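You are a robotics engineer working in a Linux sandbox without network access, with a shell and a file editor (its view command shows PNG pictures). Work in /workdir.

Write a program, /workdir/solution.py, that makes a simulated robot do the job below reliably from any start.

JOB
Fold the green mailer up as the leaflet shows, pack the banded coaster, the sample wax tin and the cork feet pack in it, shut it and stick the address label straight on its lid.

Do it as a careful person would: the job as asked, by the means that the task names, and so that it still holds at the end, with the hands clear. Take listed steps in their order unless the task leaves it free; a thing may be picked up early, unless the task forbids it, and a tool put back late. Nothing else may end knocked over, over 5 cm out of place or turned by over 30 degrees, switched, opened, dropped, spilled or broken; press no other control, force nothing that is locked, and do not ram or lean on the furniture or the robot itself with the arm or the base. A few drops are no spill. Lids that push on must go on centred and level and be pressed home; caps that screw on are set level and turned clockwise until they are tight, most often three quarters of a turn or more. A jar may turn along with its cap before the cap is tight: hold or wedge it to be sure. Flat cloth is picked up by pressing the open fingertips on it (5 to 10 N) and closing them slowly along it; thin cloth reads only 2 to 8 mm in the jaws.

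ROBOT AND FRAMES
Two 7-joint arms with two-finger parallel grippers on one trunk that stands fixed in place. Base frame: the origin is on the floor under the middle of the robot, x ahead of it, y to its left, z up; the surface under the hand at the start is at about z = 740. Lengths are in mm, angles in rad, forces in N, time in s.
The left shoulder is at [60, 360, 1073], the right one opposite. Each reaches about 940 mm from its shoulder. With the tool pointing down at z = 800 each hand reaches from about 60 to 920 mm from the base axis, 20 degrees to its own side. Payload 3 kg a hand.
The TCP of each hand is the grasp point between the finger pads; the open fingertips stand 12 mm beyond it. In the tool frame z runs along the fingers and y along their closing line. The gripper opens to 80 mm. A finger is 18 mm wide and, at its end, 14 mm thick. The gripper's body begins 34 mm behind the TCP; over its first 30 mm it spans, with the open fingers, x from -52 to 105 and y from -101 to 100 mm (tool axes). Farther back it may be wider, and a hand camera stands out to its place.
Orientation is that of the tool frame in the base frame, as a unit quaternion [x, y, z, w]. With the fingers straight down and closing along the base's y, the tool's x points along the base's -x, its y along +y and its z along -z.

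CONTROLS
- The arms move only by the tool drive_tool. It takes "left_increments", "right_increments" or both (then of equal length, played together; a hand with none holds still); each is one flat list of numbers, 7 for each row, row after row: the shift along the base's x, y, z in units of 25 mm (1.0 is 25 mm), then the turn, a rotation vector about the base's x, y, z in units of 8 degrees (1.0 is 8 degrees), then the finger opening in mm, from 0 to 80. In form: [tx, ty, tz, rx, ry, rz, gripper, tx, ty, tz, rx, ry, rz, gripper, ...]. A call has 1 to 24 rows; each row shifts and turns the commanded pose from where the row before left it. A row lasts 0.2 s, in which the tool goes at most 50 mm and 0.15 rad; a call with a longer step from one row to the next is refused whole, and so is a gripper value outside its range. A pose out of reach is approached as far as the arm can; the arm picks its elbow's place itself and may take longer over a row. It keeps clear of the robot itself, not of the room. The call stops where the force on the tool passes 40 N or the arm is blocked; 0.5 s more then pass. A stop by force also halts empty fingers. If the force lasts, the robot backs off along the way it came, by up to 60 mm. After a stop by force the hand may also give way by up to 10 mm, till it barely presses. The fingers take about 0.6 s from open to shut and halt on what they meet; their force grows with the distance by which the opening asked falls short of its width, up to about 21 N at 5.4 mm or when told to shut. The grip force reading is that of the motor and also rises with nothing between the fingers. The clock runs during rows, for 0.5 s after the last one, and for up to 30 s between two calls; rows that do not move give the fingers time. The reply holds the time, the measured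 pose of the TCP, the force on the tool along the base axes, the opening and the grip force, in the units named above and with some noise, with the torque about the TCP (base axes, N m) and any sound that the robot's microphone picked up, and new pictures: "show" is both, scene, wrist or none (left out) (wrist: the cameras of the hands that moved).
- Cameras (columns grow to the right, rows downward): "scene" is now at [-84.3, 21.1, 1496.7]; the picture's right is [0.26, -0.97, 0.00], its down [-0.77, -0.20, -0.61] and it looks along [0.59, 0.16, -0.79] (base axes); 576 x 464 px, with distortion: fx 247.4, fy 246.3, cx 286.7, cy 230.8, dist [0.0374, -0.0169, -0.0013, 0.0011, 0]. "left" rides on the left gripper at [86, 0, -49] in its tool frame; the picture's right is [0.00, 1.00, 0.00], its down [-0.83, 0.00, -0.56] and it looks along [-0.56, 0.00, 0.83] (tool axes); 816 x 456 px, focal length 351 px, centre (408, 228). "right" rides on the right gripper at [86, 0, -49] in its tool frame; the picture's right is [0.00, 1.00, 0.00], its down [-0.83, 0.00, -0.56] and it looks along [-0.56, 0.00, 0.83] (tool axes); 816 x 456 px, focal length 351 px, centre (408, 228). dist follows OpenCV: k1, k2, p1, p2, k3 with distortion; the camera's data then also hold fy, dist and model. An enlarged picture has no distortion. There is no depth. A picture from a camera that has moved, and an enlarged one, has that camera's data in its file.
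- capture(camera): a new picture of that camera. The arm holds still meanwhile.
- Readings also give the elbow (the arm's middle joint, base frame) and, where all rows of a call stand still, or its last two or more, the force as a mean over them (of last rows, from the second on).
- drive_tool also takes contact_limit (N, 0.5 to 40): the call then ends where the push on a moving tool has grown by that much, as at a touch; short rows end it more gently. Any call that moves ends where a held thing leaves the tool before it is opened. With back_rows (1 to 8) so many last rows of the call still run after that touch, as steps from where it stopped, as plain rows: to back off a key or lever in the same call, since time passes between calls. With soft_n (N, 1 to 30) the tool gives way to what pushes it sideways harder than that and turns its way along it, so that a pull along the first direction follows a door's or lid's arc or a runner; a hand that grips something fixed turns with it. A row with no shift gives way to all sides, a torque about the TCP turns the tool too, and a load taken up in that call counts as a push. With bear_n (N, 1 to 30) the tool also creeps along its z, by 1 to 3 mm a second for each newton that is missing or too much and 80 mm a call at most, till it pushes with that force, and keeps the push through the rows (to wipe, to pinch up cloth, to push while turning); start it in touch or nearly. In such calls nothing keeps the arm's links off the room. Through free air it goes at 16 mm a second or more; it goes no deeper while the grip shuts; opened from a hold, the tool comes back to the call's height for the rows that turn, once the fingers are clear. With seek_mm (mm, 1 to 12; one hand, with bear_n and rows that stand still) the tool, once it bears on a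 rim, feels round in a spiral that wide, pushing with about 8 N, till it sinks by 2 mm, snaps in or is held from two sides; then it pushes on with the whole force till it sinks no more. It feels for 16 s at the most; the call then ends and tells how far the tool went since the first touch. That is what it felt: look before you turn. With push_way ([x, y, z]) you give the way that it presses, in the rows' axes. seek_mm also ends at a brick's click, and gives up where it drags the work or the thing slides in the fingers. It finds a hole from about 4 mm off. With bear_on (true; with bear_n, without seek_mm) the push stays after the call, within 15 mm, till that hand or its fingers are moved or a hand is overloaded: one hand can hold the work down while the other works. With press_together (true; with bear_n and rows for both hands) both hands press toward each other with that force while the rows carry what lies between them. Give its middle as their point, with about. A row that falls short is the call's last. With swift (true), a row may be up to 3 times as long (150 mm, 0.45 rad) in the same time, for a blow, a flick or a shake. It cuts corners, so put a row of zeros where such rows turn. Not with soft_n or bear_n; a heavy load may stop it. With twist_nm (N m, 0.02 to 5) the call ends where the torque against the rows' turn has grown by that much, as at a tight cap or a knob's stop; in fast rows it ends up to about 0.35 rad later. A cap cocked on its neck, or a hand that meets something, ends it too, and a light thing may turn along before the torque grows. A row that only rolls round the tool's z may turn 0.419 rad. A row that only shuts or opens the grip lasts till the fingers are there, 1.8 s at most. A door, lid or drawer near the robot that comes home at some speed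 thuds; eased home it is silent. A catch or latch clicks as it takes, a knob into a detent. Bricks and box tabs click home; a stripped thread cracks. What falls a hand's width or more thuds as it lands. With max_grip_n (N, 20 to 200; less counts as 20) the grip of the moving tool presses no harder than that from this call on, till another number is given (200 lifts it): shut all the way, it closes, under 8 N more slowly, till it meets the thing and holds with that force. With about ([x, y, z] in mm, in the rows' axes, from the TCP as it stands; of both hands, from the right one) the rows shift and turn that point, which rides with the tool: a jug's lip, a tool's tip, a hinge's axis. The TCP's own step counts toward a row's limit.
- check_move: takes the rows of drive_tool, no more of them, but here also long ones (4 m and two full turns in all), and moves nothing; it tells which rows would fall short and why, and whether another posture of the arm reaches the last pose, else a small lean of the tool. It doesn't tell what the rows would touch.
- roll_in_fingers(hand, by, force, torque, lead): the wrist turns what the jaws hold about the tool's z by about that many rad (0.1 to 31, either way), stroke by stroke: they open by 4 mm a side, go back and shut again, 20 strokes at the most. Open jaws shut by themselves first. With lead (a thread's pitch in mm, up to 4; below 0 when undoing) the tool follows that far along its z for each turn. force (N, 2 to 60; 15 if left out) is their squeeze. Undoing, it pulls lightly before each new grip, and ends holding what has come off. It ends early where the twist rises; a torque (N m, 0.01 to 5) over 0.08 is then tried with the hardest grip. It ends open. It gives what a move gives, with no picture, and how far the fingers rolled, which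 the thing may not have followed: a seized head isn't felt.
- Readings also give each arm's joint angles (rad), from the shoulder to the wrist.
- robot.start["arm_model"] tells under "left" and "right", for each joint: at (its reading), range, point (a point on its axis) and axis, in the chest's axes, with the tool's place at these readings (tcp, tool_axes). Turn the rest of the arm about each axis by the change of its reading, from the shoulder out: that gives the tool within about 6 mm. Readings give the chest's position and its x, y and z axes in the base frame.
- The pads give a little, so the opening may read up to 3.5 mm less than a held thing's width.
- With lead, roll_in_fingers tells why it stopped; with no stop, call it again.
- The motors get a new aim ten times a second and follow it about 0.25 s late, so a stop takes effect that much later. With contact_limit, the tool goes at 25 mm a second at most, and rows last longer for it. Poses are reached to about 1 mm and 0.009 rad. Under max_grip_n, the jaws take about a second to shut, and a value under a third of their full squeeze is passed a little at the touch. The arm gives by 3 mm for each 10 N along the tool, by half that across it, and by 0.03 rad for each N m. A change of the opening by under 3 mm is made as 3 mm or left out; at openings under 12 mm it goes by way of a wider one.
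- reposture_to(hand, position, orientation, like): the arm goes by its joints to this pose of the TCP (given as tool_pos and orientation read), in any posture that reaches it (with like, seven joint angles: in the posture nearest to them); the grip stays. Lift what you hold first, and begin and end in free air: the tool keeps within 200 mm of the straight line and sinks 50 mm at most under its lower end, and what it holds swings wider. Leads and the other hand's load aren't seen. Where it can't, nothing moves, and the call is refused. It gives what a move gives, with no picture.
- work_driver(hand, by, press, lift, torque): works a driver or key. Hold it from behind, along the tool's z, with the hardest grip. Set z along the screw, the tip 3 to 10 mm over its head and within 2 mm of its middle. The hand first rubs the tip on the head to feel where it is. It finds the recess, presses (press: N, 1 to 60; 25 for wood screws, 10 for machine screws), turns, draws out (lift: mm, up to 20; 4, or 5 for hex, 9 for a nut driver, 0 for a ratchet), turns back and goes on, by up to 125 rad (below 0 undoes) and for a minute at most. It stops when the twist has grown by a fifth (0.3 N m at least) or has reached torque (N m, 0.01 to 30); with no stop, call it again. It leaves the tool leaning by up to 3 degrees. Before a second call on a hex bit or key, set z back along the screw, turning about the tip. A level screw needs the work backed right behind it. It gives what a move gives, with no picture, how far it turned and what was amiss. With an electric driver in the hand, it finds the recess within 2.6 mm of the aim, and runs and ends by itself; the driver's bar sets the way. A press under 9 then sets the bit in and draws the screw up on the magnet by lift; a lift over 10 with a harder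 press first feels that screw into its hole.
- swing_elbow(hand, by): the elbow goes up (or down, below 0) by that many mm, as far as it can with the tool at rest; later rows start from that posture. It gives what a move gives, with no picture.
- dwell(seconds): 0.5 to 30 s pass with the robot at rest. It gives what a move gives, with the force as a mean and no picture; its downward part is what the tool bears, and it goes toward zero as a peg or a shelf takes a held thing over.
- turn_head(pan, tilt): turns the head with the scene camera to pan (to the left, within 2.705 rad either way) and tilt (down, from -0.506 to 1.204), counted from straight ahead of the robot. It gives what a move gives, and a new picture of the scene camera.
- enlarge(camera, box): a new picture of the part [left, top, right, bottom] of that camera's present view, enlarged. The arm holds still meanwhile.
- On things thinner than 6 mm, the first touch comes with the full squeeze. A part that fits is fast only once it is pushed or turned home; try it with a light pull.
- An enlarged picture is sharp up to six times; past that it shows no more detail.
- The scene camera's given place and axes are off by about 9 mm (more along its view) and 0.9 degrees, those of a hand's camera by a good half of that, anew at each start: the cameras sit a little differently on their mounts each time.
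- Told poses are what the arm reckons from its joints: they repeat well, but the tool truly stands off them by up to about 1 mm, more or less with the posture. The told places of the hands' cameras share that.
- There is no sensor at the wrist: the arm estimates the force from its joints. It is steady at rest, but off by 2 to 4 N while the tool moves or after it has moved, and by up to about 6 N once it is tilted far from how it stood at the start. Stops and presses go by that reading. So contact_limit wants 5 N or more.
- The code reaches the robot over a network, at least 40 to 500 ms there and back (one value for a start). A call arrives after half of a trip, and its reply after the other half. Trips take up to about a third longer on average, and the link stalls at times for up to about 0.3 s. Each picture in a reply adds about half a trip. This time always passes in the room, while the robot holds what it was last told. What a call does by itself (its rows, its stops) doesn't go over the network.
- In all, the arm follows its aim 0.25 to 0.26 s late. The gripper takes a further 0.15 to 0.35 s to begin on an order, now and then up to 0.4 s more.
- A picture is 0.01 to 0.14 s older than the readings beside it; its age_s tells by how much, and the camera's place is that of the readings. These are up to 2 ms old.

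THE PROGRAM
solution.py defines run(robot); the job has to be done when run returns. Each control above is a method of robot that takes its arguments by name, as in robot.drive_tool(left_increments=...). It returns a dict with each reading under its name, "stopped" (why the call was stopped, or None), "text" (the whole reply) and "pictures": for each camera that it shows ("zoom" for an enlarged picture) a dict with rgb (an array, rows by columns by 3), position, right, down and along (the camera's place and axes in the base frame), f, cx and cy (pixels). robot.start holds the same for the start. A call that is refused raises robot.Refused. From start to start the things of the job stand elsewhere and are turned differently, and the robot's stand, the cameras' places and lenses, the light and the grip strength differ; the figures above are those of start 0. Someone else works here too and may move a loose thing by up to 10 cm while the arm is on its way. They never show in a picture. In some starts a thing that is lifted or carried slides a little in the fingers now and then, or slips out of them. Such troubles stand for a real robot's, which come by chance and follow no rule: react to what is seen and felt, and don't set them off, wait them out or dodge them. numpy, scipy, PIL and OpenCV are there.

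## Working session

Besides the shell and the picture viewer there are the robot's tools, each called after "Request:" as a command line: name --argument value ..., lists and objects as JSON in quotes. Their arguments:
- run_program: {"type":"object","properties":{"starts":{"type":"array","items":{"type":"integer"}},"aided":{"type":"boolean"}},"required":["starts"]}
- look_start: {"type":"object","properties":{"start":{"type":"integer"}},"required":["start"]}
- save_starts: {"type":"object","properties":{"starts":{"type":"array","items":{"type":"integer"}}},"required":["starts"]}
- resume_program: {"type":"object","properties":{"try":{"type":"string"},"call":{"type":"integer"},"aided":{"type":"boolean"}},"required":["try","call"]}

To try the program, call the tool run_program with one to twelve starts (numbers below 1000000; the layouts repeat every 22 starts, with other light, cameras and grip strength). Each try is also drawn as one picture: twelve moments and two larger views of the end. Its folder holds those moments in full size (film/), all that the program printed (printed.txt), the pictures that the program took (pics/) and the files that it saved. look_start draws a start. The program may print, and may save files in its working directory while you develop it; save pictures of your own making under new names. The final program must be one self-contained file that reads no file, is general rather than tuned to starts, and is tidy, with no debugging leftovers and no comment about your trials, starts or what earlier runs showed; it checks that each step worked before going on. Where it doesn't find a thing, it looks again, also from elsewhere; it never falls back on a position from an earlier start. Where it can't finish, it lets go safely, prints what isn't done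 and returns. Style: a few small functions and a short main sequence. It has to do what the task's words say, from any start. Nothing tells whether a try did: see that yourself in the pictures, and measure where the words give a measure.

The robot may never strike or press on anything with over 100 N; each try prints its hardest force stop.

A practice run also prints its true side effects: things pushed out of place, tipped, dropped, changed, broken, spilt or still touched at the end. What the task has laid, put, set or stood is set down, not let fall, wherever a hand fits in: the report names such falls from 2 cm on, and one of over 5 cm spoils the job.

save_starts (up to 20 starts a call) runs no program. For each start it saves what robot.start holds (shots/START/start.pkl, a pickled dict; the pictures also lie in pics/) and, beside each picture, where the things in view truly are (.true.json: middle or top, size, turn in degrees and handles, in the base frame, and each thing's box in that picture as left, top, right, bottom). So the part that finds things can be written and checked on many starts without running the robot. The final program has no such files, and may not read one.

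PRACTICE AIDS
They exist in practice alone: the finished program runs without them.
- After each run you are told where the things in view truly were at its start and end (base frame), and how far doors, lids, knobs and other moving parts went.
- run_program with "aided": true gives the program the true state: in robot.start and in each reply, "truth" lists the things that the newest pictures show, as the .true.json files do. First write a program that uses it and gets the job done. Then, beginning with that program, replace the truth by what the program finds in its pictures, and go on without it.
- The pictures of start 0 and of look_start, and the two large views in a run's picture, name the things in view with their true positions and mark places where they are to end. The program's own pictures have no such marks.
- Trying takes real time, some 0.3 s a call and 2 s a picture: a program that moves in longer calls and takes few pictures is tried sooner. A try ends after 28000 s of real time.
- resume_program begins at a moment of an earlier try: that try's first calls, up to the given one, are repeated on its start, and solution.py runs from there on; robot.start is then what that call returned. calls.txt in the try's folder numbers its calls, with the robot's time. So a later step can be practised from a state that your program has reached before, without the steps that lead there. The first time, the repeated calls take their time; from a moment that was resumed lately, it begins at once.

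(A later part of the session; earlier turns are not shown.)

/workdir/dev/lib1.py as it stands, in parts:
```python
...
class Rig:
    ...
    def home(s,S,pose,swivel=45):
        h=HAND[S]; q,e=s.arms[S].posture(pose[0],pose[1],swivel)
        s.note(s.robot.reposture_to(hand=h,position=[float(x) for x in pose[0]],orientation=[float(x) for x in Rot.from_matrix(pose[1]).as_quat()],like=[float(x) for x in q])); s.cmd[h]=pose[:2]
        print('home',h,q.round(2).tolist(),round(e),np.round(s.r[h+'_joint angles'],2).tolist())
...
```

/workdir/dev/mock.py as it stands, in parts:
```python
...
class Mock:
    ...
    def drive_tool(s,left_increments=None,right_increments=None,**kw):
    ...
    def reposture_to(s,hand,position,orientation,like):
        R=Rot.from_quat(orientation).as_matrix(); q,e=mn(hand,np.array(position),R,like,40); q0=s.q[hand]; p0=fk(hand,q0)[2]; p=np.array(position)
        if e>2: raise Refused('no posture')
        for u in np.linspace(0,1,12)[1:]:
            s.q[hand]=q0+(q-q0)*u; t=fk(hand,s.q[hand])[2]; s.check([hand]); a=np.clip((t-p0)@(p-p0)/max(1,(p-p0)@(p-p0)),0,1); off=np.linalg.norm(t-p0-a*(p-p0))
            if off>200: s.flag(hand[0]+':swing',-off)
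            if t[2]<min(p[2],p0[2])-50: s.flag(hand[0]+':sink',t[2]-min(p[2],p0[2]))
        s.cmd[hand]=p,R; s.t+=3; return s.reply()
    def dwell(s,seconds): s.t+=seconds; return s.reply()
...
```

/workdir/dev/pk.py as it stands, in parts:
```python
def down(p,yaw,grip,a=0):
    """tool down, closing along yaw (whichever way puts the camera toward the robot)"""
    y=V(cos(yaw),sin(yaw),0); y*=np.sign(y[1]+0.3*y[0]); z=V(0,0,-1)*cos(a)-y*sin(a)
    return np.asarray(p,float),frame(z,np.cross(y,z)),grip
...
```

View /workdir/pics/sheet.png

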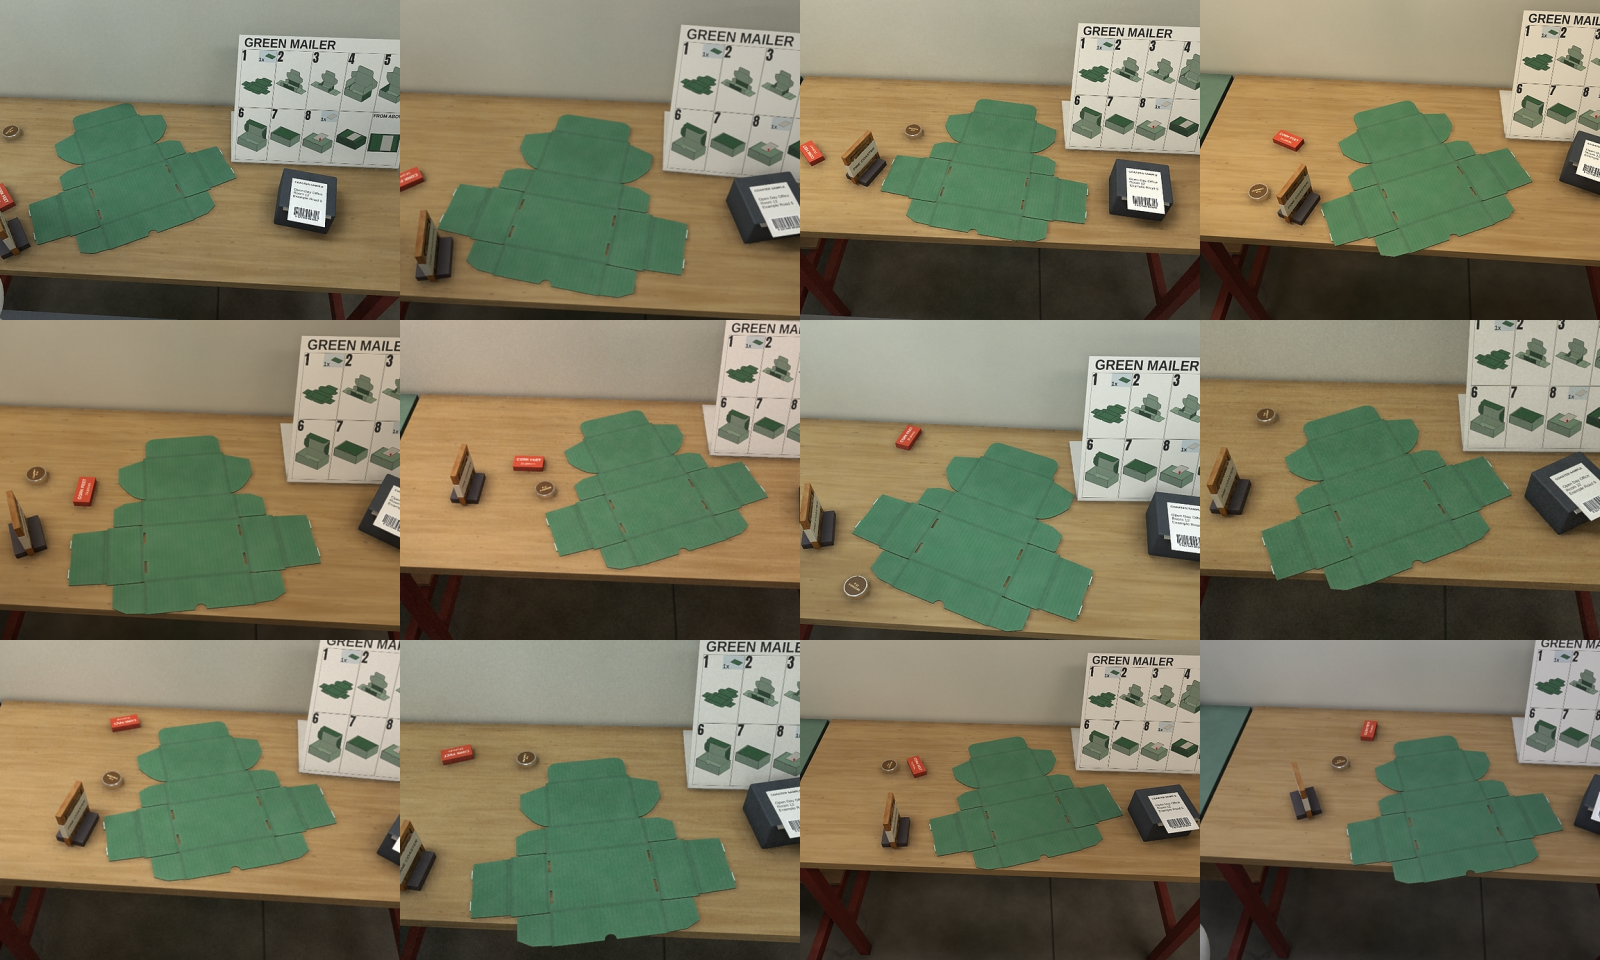

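```bash
mkdir -p /workdir/src; cd /workdir/src; cat > a_base.py <<'E'
"""Fold the green mailer, pack it, shut it and stick the label on.

Lengths are in mm and angles in degrees. The mailer's frame has its origin under the middle of
the base, u to the robot's right, v toward the lid and z up. Most steps are written for the
right hand and are mirrored in u for the left one. A pose is (TCP, tool axes, finger opening).
"""
import cv2
import numpy as np
from scipy.optimize import minimize
from scipy.spatial.transform import Rotation

LEFT, RIGHT = -1, 1
HAND = {LEFT: 'left', RIGHT: 'right'}
TABLE = 740.0
CLEAR = 1070.0
UP, DOWN, OUT, FRONT = (0, 0, 1), (0, 0, -1), (1, 0, 0), (0, -1, 0)
STILL = [(None, None, None)]


class Snag(Exception):
    """A step did not go as it should."""


# ---------------------------------------------------------------- geometry

def vec(*parts):
    return np.array(parts, float)


def unit(v):
    return np.asarray(v, float) / np.linalg.norm(v)


def sin(angle):
    return np.sin(np.radians(angle))


def cos(angle):
    return np.cos(np.radians(angle))


def rot(axis, angle):
    return Rotation.from_rotvec(unit(axis) * np.radians(angle)).as_matrix()


def axes(z, x):
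    """Tool axes with the fingers along z and the camera on the side of x."""
    z = unit(z)
    x = unit(x - z * np.dot(x, z))
    return np.column_stack([x, np.cross(z, x), z])


def along(dip):
    """The direction toward the lid that dips by this angle."""
    return vec(0, cos(dip), -sin(dip))


def lean(angle):
    """The direction of a tool that leans outward from the vertical."""
    return vec(-sin(angle), 0, -cos(angle))


def fingers(opening):
    return None, None, opening


def raised(pose, height, opening=None):
    return pose[0] + vec(0, 0, height), pose[1], pose[2] if opening is None else opening


def between(start, end, step, turn):
    """Poses after start up to end, at most a step and a turn (rad) apart."""
    shift = end[0] - start[0]
    spin = Rotation.from_matrix(end[1] @ start[1].T).as_rotvec()
    count = max(1, int(np.ceil(max(np.linalg.norm(shift) / step, np.linalg.norm(spin) / turn))))
    return [(start[0] + shift * k / count, Rotation.from_rotvec(spin * k / count).as_matrix() @ start[1])
            for k in range(1, count + 1)]


class Frame:
    """The frame of a thing, as seen by the hand of one side."""

    def __init__(self, origin, turn, side=RIGHT):
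        self.origin, self.turn, self.side = origin, turn, side
        self.axes = turn @ np.diag([side, 1, 1])
        self.yaw = np.degrees(np.arctan2(turn[1, 0], turn[0, 0]))

    @staticmethod
    def flat(x, y, yaw):
        return Frame(vec(x, y, TABLE), rot(UP, yaw))

    def on(self, side):
        return Frame(self.origin, self.turn, side)

    def tipped(self, angle, pivot):
        """With this side raised, turned about the line u = pivot on the table."""
        spin, point = rot(-self.side * self.turn[:, 1], angle), self.at((pivot, 0, 0))
        return Frame(point + spin @ (self.origin - point), spin @ self.turn, self.side)

    def at(self, point):
        return self.origin + np.asarray(point, float) @ self.axes.T

    def local(self, point):
        return (point - self.origin) @ self.axes

    def pose(self, point, z, x, opening=None):
        return self.at(point), axes(self.axes @ z, self.axes @ x), opening

    def tip(self, point, z, x, opening=None):
        """The pose that puts the middle between the fingertips at the point."""
        return self.pose(point - 12 * unit(z), z, x, opening)


# ---------------------------------------------------------------- the robot

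class Arm:
    """Kinematics of one arm, to choose the posture in which a step begins."""

    def __init__(self, start, side):
        model, chest = start['arm_model'][HAND[side]], vec(*start['chest position'])
        turn = np.array(start['chest axes']).T
        self.side, self.zero = side, vec(*model['at'])
        self.points = np.array(model['point']) @ turn.T + chest
        self.axes = np.array([unit(turn @ axis) for axis in model['axis']])
        self.low, self.high = np.array(model['range']).T
        self.tcp = turn @ model['tcp'] + chest
        self.tool = Rotation.from_matrix(turn @ np.array(model['tool_axes']).T).as_matrix()

    def forward(self, joints):
        turn, shift, points, directions = np.eye(3), np.zeros(3), [], []
        spins = Rotation.from_rotvec(self.axes * (joints - self.zero)[:, None]).as_matrix()
        for point, axis, spin in zip(self.points, self.axes, spins):
            points.append(turn @ point + shift)
            directions.append(turn @ axis)
            shift, turn = shift + turn @ (point - spin @ point), turn @ spin
        return np.array(points), np.array(directions), turn @ self.tcp + shift, turn @ self.tool

    def swivel(self, points):
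        """How far the elbow is swung outward, and the axis of that swing."""
        axis, elbow = unit(points[5] - points[1]), points[3] - points[1]
        out = unit(np.cross(axis, UP))
        return np.degrees(np.arctan2(self.side * elbow @ out, elbow @ np.cross(out, axis))), axis

    def solve(self, pose, joints, swivel=None, rounds=60):
        """Joints near the given ones for the pose, and by how much they miss it."""
        for _ in range(rounds):
            points, directions, tcp, tool = self.forward(joints)
            error = np.r_[(pose[0] - tcp) / 300, Rotation.from_matrix(pose[1] @ tool.T).as_rotvec()]
            rates = np.vstack([np.cross(directions, tcp - points).T / 300, directions.T])
            if swivel is not None:
                now, axis = self.swivel(points)
                error = np.r_[error, 0.1 * np.radians(swivel - now)]
                rates = np.vstack([rates, 0.1 * self.side * np.r_[directions[:3] @ axis, 0, 0, 0, 0]])
            step = rates.T @ np.linalg.solve(rates @ rates.T + 1e-4 * np.eye(len(error)), error)
            joints = np.clip(joints + step / max(1, abs(step).max() / 0.3), self.low, self.high)
            if abs(step).max() < 1e-3:
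                break
        return joints, 300 * np.linalg.norm(error)

    def strain(self, joints, poses):
        """How near the arm comes to its limits on the way through the poses."""
        worst = 0
        for pose in poses[:1] + [p for a, b in zip(poses, poses[1:]) for p in between(a, b, 60, 0.3)]:
            joints, miss = self.solve(pose, joints, rounds=8)
            margin = min((joints - self.low).min(), (self.high - joints).min())
            swing = abs(self.swivel(self.forward(joints)[0])[0] - 56)
            worst = max(worst, miss + 40 * max(0, 0.25 - margin) + 20 * max(0, 0.25 - abs(joints[5]))
                        + 0.05 * swing + 0.2 * max(0, swing - 28))
        return worst

    def postures(self, poses, now):
        """(cost, joints) for the first pose, best first."""
        found = []
        for roll in (-2.4, 0.6):
            joints = vec(-0.9, 0.9, 1.7, 2.2, -0.95, 1.3, roll)
            for swivel in (50, 35, 20, 65, 80, 95):
                joints, miss = self.solve(poses[0], joints, swivel)
                twin = joints * (1, -1, 1, 1, 1, 1, 1) - np.pi * np.sign(joints) * (1, 0, 1, 0, 0, 0, 0)
                for option in (joints, twin):
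                    if miss < 3 and (self.low <= option).all() and (option <= self.high).all() \
                            and (option[1] > 0 or now[1] < -0.3):
                        found.append((self.strain(option, poses) + abs(option - now)[:3].max(), option))
        return sorted(found, key=lambda item: item[0])


class Rig:
    """The two arms, driven through poses in the base frame."""

    def __init__(self, robot):
        self.robot, self.state = robot, robot.start
        self.arms = {side: Arm(robot.start, side) for side in HAND}
        self.aim = {side: self.pose(side) for side in HAND}
        self.opening = {side: min(80.0, self.width(side)) for side in HAND}
        self.clicks = 0

    def pose(self, side):
        return (vec(*self.state[HAND[side] + '_tool_pos']),
                Rotation.from_quat(self.state[HAND[side] + '_orientation']).as_matrix())

    def width(self, side):
        return self.state[HAND[side] + '_grip_width']

    def force(self, side):
        return np.linalg.norm(self.state[HAND[side] + '_contact_force'])

    def postures(self, side, poses):
        return self.arms[side].postures(poses, vec(*self.state[HAND[side] + '_joint angles']))

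    def cost(self, side, poses):
        found = self.postures(side, poses)
        return found[0][0] if found else np.inf

    def rows(self, side, way, step, turn):
        rows = []
        for position, tool, opening in way:
            now = self.aim[side]
            goal = now[0] if position is None else position, now[1] if tool is None else tool
            if opening is not None:
                self.opening[side] = opening
            poses = between(now, goal, step, turn)
            spin = Rotation.from_matrix(poses[0][1] @ now[1].T).as_rotvec(degrees=True)
            rows += [[*(poses[0][0] - now[0]) / 25, *spin / 8, self.opening[side]]] * len(poses)
            self.aim[side] = goal
        return rows

    def together(self, ways, step=45, turn=0.14, **options):
        """Drive each hand through its poses; None in a pose leaves that part as it is."""
        rows = {side: self.rows(side, way, step, turn) for side, way in ways.items()}
        count = max(map(len, rows.values()))
        for side in rows:
            rows[side] += [[0] * 6 + [self.opening[side]]] * (count - len(rows[side]))
        for first in range(0, count, 24):
            part = {HAND[side] + '_increments': np.ravel(rows[side][first:first + 24]).astype(float).tolist()
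                    for side in rows}
            self.state = self.robot.drive_tool(**part, **options)
            self.clicks += str(self.state.get('heard')).count('click')
            if self.state['stopped']:
                self.aim.update({side: self.pose(side) for side in rows})
                raise Snag('a move was stopped: %s' % self.state['stopped'])
        for side in rows:
            miss = np.linalg.norm(self.pose(side)[0] - self.aim[side][0])
            if miss > 16 or (miss > 3 and self.force(side) < 6):
                self.aim[side] = self.pose(side)

    def go(self, side, way, step=45, **options):
        self.together({side: way}, step, **options)

    def press(self, side, force, way=STILL * 8, step=45, **options):
        """Drive on while the hand bears down with this force."""
        self.go(side, way, step, bear_n=force, push_way=list(DOWN), **options)

    def wait(self, seconds):
        self.state = self.robot.dwell(seconds=seconds)

    def rise(self, side, height=CLEAR):
        position, tool = self.pose(side)
        if position[2] < height - 5:
            self.aim[side] = position, tool
            self.go(side, [(vec(*position[:2], height), None, None)])

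    def fly(self, side, poses):
        """Go by the joints to the first pose, in the posture that best suits the rest."""
        position, tool = poses[0][:2]
        for _, joints in self.postures(side, poses)[:6]:
            try:
                self.state = self.robot.reposture_to(
                    hand=HAND[side], position=position.tolist(), like=joints.tolist(),
                    orientation=Rotation.from_matrix(tool).as_quat().tolist())
            except self.robot.Refused:
                continue
            self.aim[side] = position, tool
            return
        raise Snag('the %s arm finds no way to its place' % HAND[side])

    def enter(self, side, poses, height=CLEAR):
        """Come down from above to the first pose, ready for the rest."""
        self.rise(side, height)
        self.fly(side, [raised(poses[0], max(0, height - poses[0][0][2]))] + poses)
        self.go(side, poses[:1])

    def park(self, side):
        """Out of the scene camera's view and of the other arm's way."""
        self.rise(side)
        self.fly(side, [(vec(330, -560 * side, 1120), axes(DOWN, vec(-1, -0.3 * side, 0)))])


E
cat > c_steps.py <<'E'
# ---------------------------------------------------------------- front and back wall

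BACK_CREASE = vec(0, 63.8, 1.45)
LID_CREASE = vec(0, 63.8, 69.35)


def edge_pose(box, tilt, push, dip=87, height=0.8, opening=70):
    """The near fingertip against the blank's front edge, with the base tilted about its back crease."""
    edge = BACK_CREASE - (194 - push) * along(tilt) + (45, 0, height)
    return box.tip(edge + opening / 2 * along(dip - 90), along(dip), OUT, opening)


def wall_pose(box, tilt, dip, slide=0, height=0, opening=0):
    """The grip on the front wall, with the base tilted about its back crease."""
    crease = BACK_CREASE - 127.6 * along(tilt) + (45, slide, height)
    return box.pose(crease - 57 * along(dip), along(dip), OUT, opening)


def roll_poses(box):
    return [edge_pose(box, 0, 0), wall_pose(box, 45, 58), wall_pose(box, 137, 115, -35), wall_pose(box, 0, 121)]


def pin_pose(box, u, v, z):
    """The other hand's shut fingers over the lid, leaning out of the way."""
    return box.on(-box.side).tip((u, v, z), rot(UP, -45) @ along(120), (-1, -1, 0), 0)


def feel_edge(rig, box, pushes, dip, height, give):
    """Push on till the edge springs the finger open; gives how far that took."""
    for push in pushes:
        rig.press(box.side, 6, [edge_pose(box, 0, push, dip, height)], 3)
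        if rig.width(box.side) > 70 + give:
            return push
    raise Snag('the front edge was not felt')


def seize_front(rig, box):
    """Lever the front edge off the table, once to set the crease and once to get a finger under it."""
    side = box.side
    rig.enter(-side, [pin_pose(box, 20, 170, 80), pin_pose(box, 0, 150, 9)])
    rig.enter(side, [edge_pose(box, 0, -6, height=20)] + roll_poses(box))
    rig.go(-side, [pin_pose(box, 0, 150, 20)])
    rig.together({-side: [pin_pose(box, 0, 150, 9)], side: [edge_pose(box, 0, -6)]}, 4)
    rig.press(-side, 27, STILL * 3, bear_on=True)
    rig.press(side, 6, STILL * 3)
    push = first = feel_edge(rig, box, np.arange(1, 12, 1.2), 87, 0.8, 0.75) + 1
    for tilt in (1.5, 5, 11, 18, 26, 34):
        rig.go(side, [edge_pose(box, tilt, push)], 8)
        if rig.width(side) < 70.12:
            break
        push += np.clip((71.1 - rig.width(side)) * 2, -0.5, 1.5)
    rig.go(side, [edge_pose(box, tilt - 4, push - 6), edge_pose(box, tilt - 6, -25)], 11)
    rig.aim[side] = rig.pose(side)
    rig.go(side, [edge_pose(box, 0, -16, 72, 25)], 20)
    rig.go(side, [edge_pose(box, 0, -14, 72, 5)], 8)
    rig.press(side, 5, STILL * 3)
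    push = feel_edge(rig, box, first + np.arange(-1, 12, 1.5), 72, 5, 0.5)
    arc = (5, 0.5, 72), (12, 1.5, 70), (20, 3, 64), (28, 5, 58), (36, 8, 56), (42, 12, 56)
    rig.go(side, [edge_pose(box, tilt, push + more, dip, 5) for tilt, more, dip in arc], 8)
    rig.go(side, [edge_pose(box, 42, push + 12, 56, 5, 40), wall_pose(box, 47, 58, opening=40)], 5)
    grip_card(rig, side)


def grip_card(rig, side):
    rig.go(side, [fingers(0)])
    if not 1.2 < rig.width(side) < 4.5:
        raise Snag('the %s hand has missed the card' % HAND[side])


def roll_over(rig, box):
    """Swing the base over the back wall and back again, then overbend the front wall."""
    side, slide = box.side, -35
    rig.go(side, [wall_pose(box, 60, 66, 2), wall_pose(box, 75, 80, 2)], 11)
    rig.go(-side, [pin_pose(box, 30, 175, 80), pin_pose(box, 150, 175, 260)])
    rig.park(-side)
    rig.go(side, [wall_pose(box, 78, 97, slide, 1)], 11)
    rig.press(side, 10)
    over = (90, 101), (102, 106), (114, 111), (126, 115)
    rig.press(side, 10, [wall_pose(box, tilt, dip, slide) for tilt, dip in over], 6)
    for _ in range(3):
        position, tool = rig.aim[side] = rig.pose(side)
        crease = box.local(position + 57 * tool[:, 2])
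        tilt = 180 - np.degrees(np.arcsin(min(1, (crease[2] - 1) / 127.6)))
        slide = crease[1] - 63.8 + 127.6 * cos(tilt)
        if tilt > 134:
            break
        rig.press(side, 10, [wall_pose(box, 137, 115, slide)] + STILL * 3, 6)
    rig.press(side, 10, STILL * 20)
    rig.aim[side] = rig.pose(side)
    back = ((122, 112, slide, 3), (105, 100, slide, 6), (90, 85, slide / 2, 8), (75, 78, 0, 6),
            (55, 80, 0, 3), (35, 85, 0, 2), (15, 90, 0, 0), (0, 90, 0, -1))
    rig.go(side, [wall_pose(box, *point) for point in back], 11)
    rig.go(side, [wall_pose(box, 0, 121, 0, -1)] + STILL * 20, 8)
    rig.go(side, [wall_pose(box, 0, 100), wall_pose(box, 0, 72), fingers(56)] + STILL, 15)
    rig.go(side, [box.pose((45, -63.8, 0) - 150 * along(72), along(72), OUT)], 15)


def raise_walls(rig, eyes):
    box = min((eyes.box.on(side) for side in HAND), key=lambda box: rig.cost(box.side, roll_poses(box)))
    seize_front(rig, box)
    roll_over(rig, box)
    rig.park(box.side)
    eyes.locate(front=67, back=64)


# ---------------------------------------------------------------- side walls

def hold_pose(box, angle, opening=0, height=0, u=64):
    """The grip on the front wall, which stands at this angle."""
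    up = along(180 + angle) * (1, -1, 1)
    return box.pose((u, -63.8, 1.45) + (50 + height) * along(angle - 180) * (1, -1, 1), along(angle), OUT, opening)


def hold_front(rig, box, angle, u=64):
    way = [hold_pose(box, angle, 50, height, u) for height in (90, 0)]
    rig.enter(box.side, way)
    rig.go(box.side, way[1:], 20)
    grip_card(rig, box.side)


def free_front(rig, box, angle, u=64):
    rig.go(box.side, [fingers(44)] + STILL)
    rig.go(box.side, [hold_pose(box, angle, 44, 90, u)], 20)


def ear_pose(box, end, wall, angle, reach, outward, backward, turn, height=0):
    """The shut fingers behind an ear of the back (end 1) or front (end -1) wall."""
    up, inward = vec(0, end * cos(wall), sin(wall)), vec(0, -end * sin(wall), cos(wall))
    ear = vec(cos(angle), 0, 0) + inward * sin(angle)
    behind = vec(sin(angle), 0, 0) - inward * cos(angle)
    z = -unit(vec(np.tan(np.radians(outward)), np.tan(np.radians(backward)), 1))
    point = (99.8, end * 63.8, 1.45) + (39 - 3 * end) * up + reach * ear + (14.5 + end / 2) * behind
    return box.tip(point - height * z, z, (cos(turn), -sin(turn), 0), 0)


def crease_ear(rig, side, way, back):
    rig.go(side, way, 12)
    rig.wait(4)
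    rig.go(side, back, 20)


def crease_ears(rig, box, wall):
    """Overbend both ears of this side, so that they stay about square; wall is the back wall's angle."""
    def front(angle, reach=45, height=0):
        return ear_pose(box, -1, 88, angle, reach, 20, 0, 30, height)

    def back(angle, reach=46, outward=20, backward=-5, turn=60, height=0):
        return ear_pose(box, 1, wall, angle, reach, outward, backward, turn, height)

    side, behind = box.side, ear_pose(box, 1, wall - 6, -25, 52, 27, -15, 0)
    fore = [front(-12, 38)] + [front(angle) for angle in (15, 40, 65, 90, 115, 135, 149)]
    around = [box.pose((195, 10, 130), lean(27), OUT, 0)]
    around += [(behind[0] + box.axes @ shift, *behind[1:]) for shift in ((42, 0, 50), (38, 0, 0), (20, 0, 0))]
    aft = [back(0, 52, 27, -15, 0), back(30, 52, 27, -15, 10), back(60, 50, 22, -12, 35), back(90, 48, 20, -8, 55),
           back(120), back(138), back(154)]
    rig.enter(side, [front(-12, 38, 100)] + fore + around + aft)
    crease_ear(rig, side, fore, [front(120), front(90), front(65), front(65, height=70)])
    rig.go(side, around[:3])
    crease_ear(rig, side, around[3:] + aft, [back(130), back(100), back(65), back(65, height=80)])


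def inner_pose(box, u, z, outward, opening):
    """The inner fingertip at (u, z), with the jaws closing along u."""
    point = vec(u, -5, z) + (opening / 2 + 7) * lean(outward - 90)
    return box.tip(point, lean(outward), FRONT, opening)


def flap_pose(box, angle, outward, under=14, into=1.5):
    """The shut fingers under the free edge of the side flap, which is raised by this angle."""
    flap = lean(-90 - angle)
    edge = (103.2, 0, 1.45) + 139 * flap + 1.45 * lean(-angle)
    point = edge + under * (lean(outward) if angle + outward < 90 else -flap) + (7 - into) * lean(outward - 90)
    return inner_pose(box, point[0], point[2], outward, 0)


def roll_poses_side(box):
    """The inner finger leads the inner wall over the ears and down."""
    arc = (25, 20, 40), (50, 20, 70), (75, 20, 70), (95, 15, 66), (115, 8, 58), (130, 0, 52)
    return [inner_pose(box, 100 - 48 * sin(angle) + 5 * cos(angle), 72 + 48 * cos(angle) + 5 * sin(angle), *hand)
            for angle, *hand in arc]


def straddle_pose(box, opening, z, outward=0):
    """The fingers on both faces of the double wall."""
    return box.tip((104.7 - max(opening, 9.5) / 2, 0, z), lean(outward), FRONT, opening)


def tip_up(rig, box, angle, pivot, front):
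    rig.go(-box.side, [hold_pose(box.tipped(angle * k / 3, pivot).on(-box.side), front) for k in (1, 2, 3)], 10)
    return box.tipped(angle, pivot)


def lift_flap(rig, box, tilt, pivot, front):
    """Get under the flap of the tipped box and raise it while the holder sets the box down."""
    side, tipped = box.side, box.tipped(tilt, pivot)
    stages = [(box.tipped(tilt * share, pivot), angle, outward + tilt * share) for share, angle, outward in
              ((1, 0, 12), (1, 12, 15), (0.75, 28, 15), (0.4, 46, 15), (0, 65, 15), (0, 76, 15), (0, 84, 15), (0, 91, 15))]
    poses = [flap_pose(frame, angle, outward, 16, 3) for frame, angle, outward in stages]
    beside = [flap_pose(tipped, 0, tilt + 8, -70, -10), flap_pose(tipped, 0, tilt + 8, 24, -12)]
    rig.enter(side, beside + poses + roll_poses_side(box))
    rig.go(side, beside[1:], 20)
    for (frame, _, _), pose in zip(stages, poses):
        rig.together({side: [pose], -side: [hold_pose(frame.on(-side), front)]}, 8)


def roll_wall(rig, box):
    side = box.side
    rig.go(side, roll_poses_side(box), 10)
    rig.go(side, [straddle_pose(box, opening, max(29, opening - 4)) for opening in range(48, 19, -4)], 5)


def lock_wall(rig, box):
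    """Pinch the double wall, rock it till its tabs find their slots, and press it home."""
    side = box.side
    rig.go(side, [straddle_pose(box, 14, 29, -3), straddle_pose(box, 7.5, 29, 2), straddle_pose(box, 7.5, 29, 8)],
           5, turn=0.04)
    rig.go(side, [straddle_pose(box, 7.5, 29, outward) for outward in (-6, 8, 0)], turn=0.06)
    rig.press(side, 29, STILL * 14)
    rig.press(side, 29, [fingers(14)] + STILL * 10)
    rig.go(side, [fingers(26)] + STILL + [box.tip((99, 0, 110), DOWN, FRONT, 26)], 15)


def ear_edge_pose(box, slant, height=0):
    """The shut fingers on the sloped top edge of the back ear, with the back wall leaning out by slant."""
    point = (98 + 0.4 * slant, 54.8 + 55.2 * sin(slant) - 48 * cos(slant),
             1.45 + 55.2 * cos(slant) + 48 * sin(slant) + height)
    return box.tip(point, lean(-3), FRONT, 0)


def span_pose(box, shift=0, height=0, tilt=16, opening=80):
    """Open fingers on the top edges of both ears of the other side."""
    point = (-106, 22 + shift, 59.5 + height) - (opening / 2 + 14) * along(-tilt)
    return box.tip(point, along(90 - tilt), (-1, 0, 0), opening)


def stand_walls(rig, eyes, side):
    """Bring front and back wall upright by their ears, and leave the other hand holding them so."""
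    box = eyes.box.on(side)
    way = [ear_edge_pose(box, slant) for slant in (24, 18, 12, 6, 0, -2)]
    rig.enter(side, [ear_edge_pose(box, 24, 90)] + way + [flap_pose(box, 40, 8)] + roll_poses_side(box))
    rig.go(side, [ear_edge_pose(box, 24, 12)], 20)
    rig.go(side, way, 5)
    rig.press(side, 27, bear_on=True)
    box = eyes.locate(back=90).on(side)
    other = box.on(-side)
    rig.enter(-side, [span_pose(other, -30, 70), span_pose(other)])
    rig.go(-side, [span_pose(other, -30, 22)], 10)
    rig.go(-side, [span_pose(other, -12, 20), span_pose(other, -2, 12), span_pose(other, 0, 3)], 6)
    rig.press(-side, 22)
    rig.press(-side, 22, [span_pose(other, 0, 3, 7, 75)] + STILL * 4, 2, bear_on=True)
    rig.go(side, [box.tip((105, 0, 150), DOWN, FRONT, 0)], 20)
E
grep -n "span" ../dev/st.py | head -3; grep -ln "midway\|release\|hold_walls" ../runs/07[5-9]*/*.py ../runs/08[0-4]*/*.py 2>/dev/null | head; ls ../runs/084_start1 | head -20
```

```text
40:def span(h,dv=0,up=0,t=16,w=80,u=106):
45:    g.go({S:[span(o,-30,70)]}); g.elbow(S); g.go({S:[span(o,-30,22)]},step=10); g.go({S:[span(o,-12,20),span(o,-2,12),span(o,0,3)]},step=6); st('span')
47:    g.go({S:[span(o,0,3,7,75)]+STILL*4},step=2,bear_n=22,bear_on=True,**PUSH); st('lid back','lid back')
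../runs/075_start1/solution.py
../runs/076_start1/solution.py
../runs/077_start1/solution.py
../runs/078_start1/solution.py
../runs/079_start1/solution.py
../runs/080_start1/solution.py
../runs/081_start1/solution.py
../runs/082_start1/solution.py
../runs/083_start1/solution.py
../runs/084_start1/solution.py
calls.txt
film
film.png
log.txt
pics
printed.txt
solution.py
z01.png
z02.png
```

```bash
cd /workdir; for r in 078 079 080 081 082 083 084; do echo "== $r"; sed -n '/^def main/,$p' runs/${r}_start1/solution.py | cut -c1-200 | tail -n +4; head -3 runs/${r}_start1/log.txt | cut -f1 | cut -c1-150; done | head -120
```

```text
== 078
    S=1; h=b.on(S); o=b.on(-S); st('s'); print(b.c,b.yaw,b.M.T@(g.pose('right')[0]-b.c))
    P=lambda w,z,a=0: h.tip((104.7-max(w,9.5)/2,0,z),lean(a),FRONT,w)
    g.go({S:[P(48,44),P(44,40),P(40,36),P(36,32),P(32,30),P(28,29),P(24,29),P(20,29)]},step=5); st('w20')
    g.go({S:[P(7,30)]+STILL*4},step=5); st('w7')
    for f in (12,20,28):
        g.go({S:STILL*10},bear_n=f,**PUSH); st('f%d'%f); print(b.M.T@(g.pose('right')[0]-b.c))
    g.go({S:[(None,None,26),(None,),h.tip((96,-5,100),DN,FRONT,26)]},step=15); st('off','off')
#2 s | BW=91 FW=83 LBE=81 LFE=85 LWT=1 RBE=90 RFE=89 RIW=50 ROW=88 RWT=82 | [433, 78, 741] -102.0 0 L [-0.   1.   3.7] 75.6 R [-2.2 -2.1  5.5] 52.0 sw
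[432.6  77.9 740. ] -101.9798566931561 [94.8 -5.2 57.7]
#4 w20 | BW=91 FW=84 LBE=84 LFE=85 LWT=1 RBE=90 RFE=90 RIW=86 ROW=89 RWT=82 | [435, 80, 741] -102.0 0 L [-0.4 -0.6  5. ] 75.4 R [-4.2  1.6  1.6] 20.0 
== 079
    S=1; h=b.on(S); o=b.on(-S); st('s'); print(b.c,b.yaw,b.M.T@(g.pose('right')[0]-b.c))
    P=lambda w,z,a=0: h.tip((104.7-max(w,9.5)/2,0,z),lean(a),FRONT,w)
    say=lambda r: print({k:v for k,v in r.items() if k not in ('truth','pictures','text') and not k.startswith(('left','right','chest'))},[l[:100] for l in r['text'].split('\n') if not l.startswith(('
    say(g.go({S:[P(7,30)]+STILL*4},step=5)); st('w7')
    say(g.go({S:STILL*10},bear_n=28,**PUSH)); st('f')
    say(g.go({S:STILL*10},bear_n=28,**PUSH)); st('f');  print(b.M.T@(g.pose('right')[0]-b.c))
    say(g.go({S:[(None,None,14)]+STILL*10},bear_n=28,**PUSH)); st('f');  print(b.M.T@(g.pose('right')[0]-b.c))
    g.go({S:[(None,None,26),(None,),h.tip((96,-5,100),DN,FRONT,26)]},step=15); st('off')
    g.go({-S:[span(o,-6,15),span(o,-20,70)]},step=8); st('free','free')
    g.go({S:[h.tip((40,0,90),lean(-25),(-1,0,0),80)]}); g.snap('right','z09')
#2 s | BW=91 FW=84 LBE=84 LFE=85 LWT=1 RBE=90 RFE=90 RIW=86 ROW=89 RWT=82 | [435, 80, 741] -102.0 0 L [-0.4 -0.6  5. ] 75.4 R [-4.2  1.6  1.6] 20.0 sw
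[434.9  80.  740. ] -101.73472826272143 [96.9 -1.9 40.2]
NOTE 3 ['stopped in row 3 (left hand): the force on the tool passed its limit at 40 N (the readings are from after the stop); the commanded pose is no
== 080
    g.strict=False; S=1; h=b.on(S); o=b.on(-S); st('s'); print(b.c,b.yaw,b.M.T@(g.pose('right')[0]-b.c))
    P=lambda w,z,a=0: h.tip((104.7-max(w,9.5)/2,0,z),lean(a),FRONT,w)
    say=lambda r: print({k:v for k,v in r.items() if k not in ('truth','pictures','text') and not k.startswith(('left','right','chest'))},[l[:400] for l in r['text'].split('\n') if not l.startswith(('
    say(g.go({S:[P(7,30)]+STILL*4},step=5)); st('w7')
    say(g.go({S:STILL*10},bear_n=28,**PUSH)); st('f')
    say(g.go({S:STILL*10},bear_n=28,**PUSH)); st('f');  print(b.M.T@(g.pose('right')[0]-b.c))
    say(g.go({S:[(None,None,14)]+STILL*10},bear_n=28,**PUSH)); st('f');  print(b.M.T@(g.pose('right')[0]-b.c))
    g.go({S:[(None,None,26),(None,),h.tip((96,-5,100),DN,FRONT,26)]},step=15); st('off')
    g.go({-S:[span(o,-6,15),span(o,-20,70)]},step=8); st('free','free')
    g.go({S:[h.tip((40,0,90),lean(-25),(-1,0,0),80)]}); g.snap('right','z09')
#2 s | BW=91 FW=84 LBE=84 LFE=85 LWT=1 RBE=90 RFE=90 RIW=86 ROW=89 RWT=82 | [435, 80, 741] -102.0 0 L [-0.4 -0.6  5. ] 75.4 R [-4.2  1.6  1.6] 20.0 sw
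[434.9  80.  740. ] -101.73472826272143 [96.9 -1.9 40.2]
NOTE 3 ['stopped in row 3 (left hand): the force on the tool passed its limit at 40 N (the readings are from after the stop); the commanded pose is no
== 081
    S=-1; h=b.on(S); o=b.on(-S)
    g.go({-1:[park(h)]}); g.home(-1,inner(h,(230,250),0,0))
    take_fw(g,o,87); st('held'); b=true_box(g); h=b.on(S)
    tip_up(g,h,26,-104.7,87); st('tipped')
    lift_flap(g,h,st,-104.7,26,87); b=true_box(g); h=b.on(S)
    roll_wall(g,h,st)
    leave_fw(g,o,87); g.go({1:[park(o)],-1:[park(h)]}); st('done','done')
NOTE 2 ['left hand out of reach, approached as far as the arm can: row 3 (row 3: joint 5, 6 at its end (1 is at the shoulder); short by 13.0 mm and 0.
JOINTS [1.246, 0.213, -1.031, 2.309, -2.857, -0.567, 1.714] [-0.45, 0.74, 1.169, 2.334, -1.056, 0.801, 1.696]
#4 ABORT | BW=88 FW=87 LFE=85 LLW=-1 RBE=90 RFE=90 RIW=89 ROW=90 RWT=90 | [437, 81, 741] -102.0 0 L [-1.4 -0.3 -2. ] 80.0 R [0.  0.  0.8] 26.3 sw [-11
== 082
    p,R=g.pose('left')
    for dz in (0,30,60,100):
        try: g.home(-1,(p+V(0,0,dz),R),50); print('ok',dz); break
        except Exception as e: print(dz,e)
    g.home(-1,fw_hold(o,78,50,170))
    for up in (130,90,50):
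        g.go({-1:[fw_hold(o,78,50,up)]}); print(up,g.swivels(),g.r['left_elbow'])
        for by in (-15,-40): say(g.robot.swing_elbow(hand='left',by=by))
home left [1.76, -0.87, -1.58, 2.79, -1.65, 0.82, -0.23] 0 [1.76, -0.82, -1.58, 2.79, -1.63, 0.77, -0.23]
ok 0
home left [1.52, -0.9, -1.04, 2.89, -1.12, 0.95, -0.39] 0 [1.47, -0.84, -0.99, 2.9, -1.08, 0.89, -0.42]
== 083
    S=-1; h=b.on(S); o=b.on(-S)
    g.home(-1,g.pose("left"),50); g.go({-1:[park(h)]}); g.home(-1,inner(h,(230,250),0,0))
    take_fw(g,o,87); st('held'); b=true_box(g); h=b.on(S)
    tip_up(g,h,26,-104.7,87); st('tipped')
    lift_flap(g,h,st,-104.7,26,87); b=true_box(g); h=b.on(S)
    roll_wall(g,h,st)
    leave_fw(g,o,87); g.go({1:[park(o)],-1:[park(h)]}); st('done','done')
home left [1.76, -0.87, -1.58, 2.79, -1.65, 0.82, -0.23] 0 [1.76, -0.82, -1.58, 2.79, -1.63, 0.77, -0.23]
home left [1.4, -0.78, -1.22, 2.49, -0.81, 1.14, 0.51] 0 [1.43, -0.83, -1.23, 2.48, -0.85, 1.18, 0.54]
#7 held | BW=88 FW=87 LBE=80 LFE=85 LLW=-1 RFE=90 RIW=89 ROW=90 RWT=90 | [437, 82, 742] -102.0 0 L [-0.4 -1.2  0. ] 80.0 R [-1.1  1.3  2.5] 2.6 sw [48
== 084
    S=-1; h=b.on(S); o=b.on(-S); g.grip['left']=20
    P=lambda w,z,a=0: h.tip((104.7-max(w,9.5)/2,0,z),lean(a),FRONT,w)
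    st('s')
    g.go({S:[P(14,29,-3),P(7.5,29,2),P(7.5,29,8)]+STILL*2},step=5,turn=0.04); st('w7')
    for k in range(3):
        if g.width('left')<10: break
        g.go({S:[P(7.5,29,-6),P(7.5,29,8)]},turn=0.06); st('rock')
    g.go({S:[P(7.5,29,0)]},turn=0.06); st('level')
    g.go({S:STILL*14},bear_n=29,**PUSH); st('f')
    g.go({S:[(None,None,14)]+STILL*10},bear_n=29,**PUSH); st('f14')
    g.go({S:[(None,None,26),(None,),h.tip((99,0,110),DN,FRONT,26)]},step=15); st('off','off')
    leave_fw(g,o,87); g.go({1:[park(o)],-1:[park(h)]}); st('done','done')
#2 s | BW=88 FW=87 LBE=90 LFE=90 LIW=63 LOW=90 LWT=98 RFE=90 RIW=89 ROW=90 RWT=90 | [437, 83, 741] -102.0 0 L [1.6 1.7 2.1] 22.4 R [-0.5 -0.1  0.8] 2.
#4 w7 | BW=88 FW=87 LBE=90 LFE=90 LIW=109 LOW=90 LWT=71 RFE=90 RIW=89 ROW=90 RWT=90 | [437, 84, 742] -102.0 0 L [2.2 0.8 8.7] 10.7 R [-2.7 -0.9  2.9] 
NOTE 5 ['heard: click, click']
```

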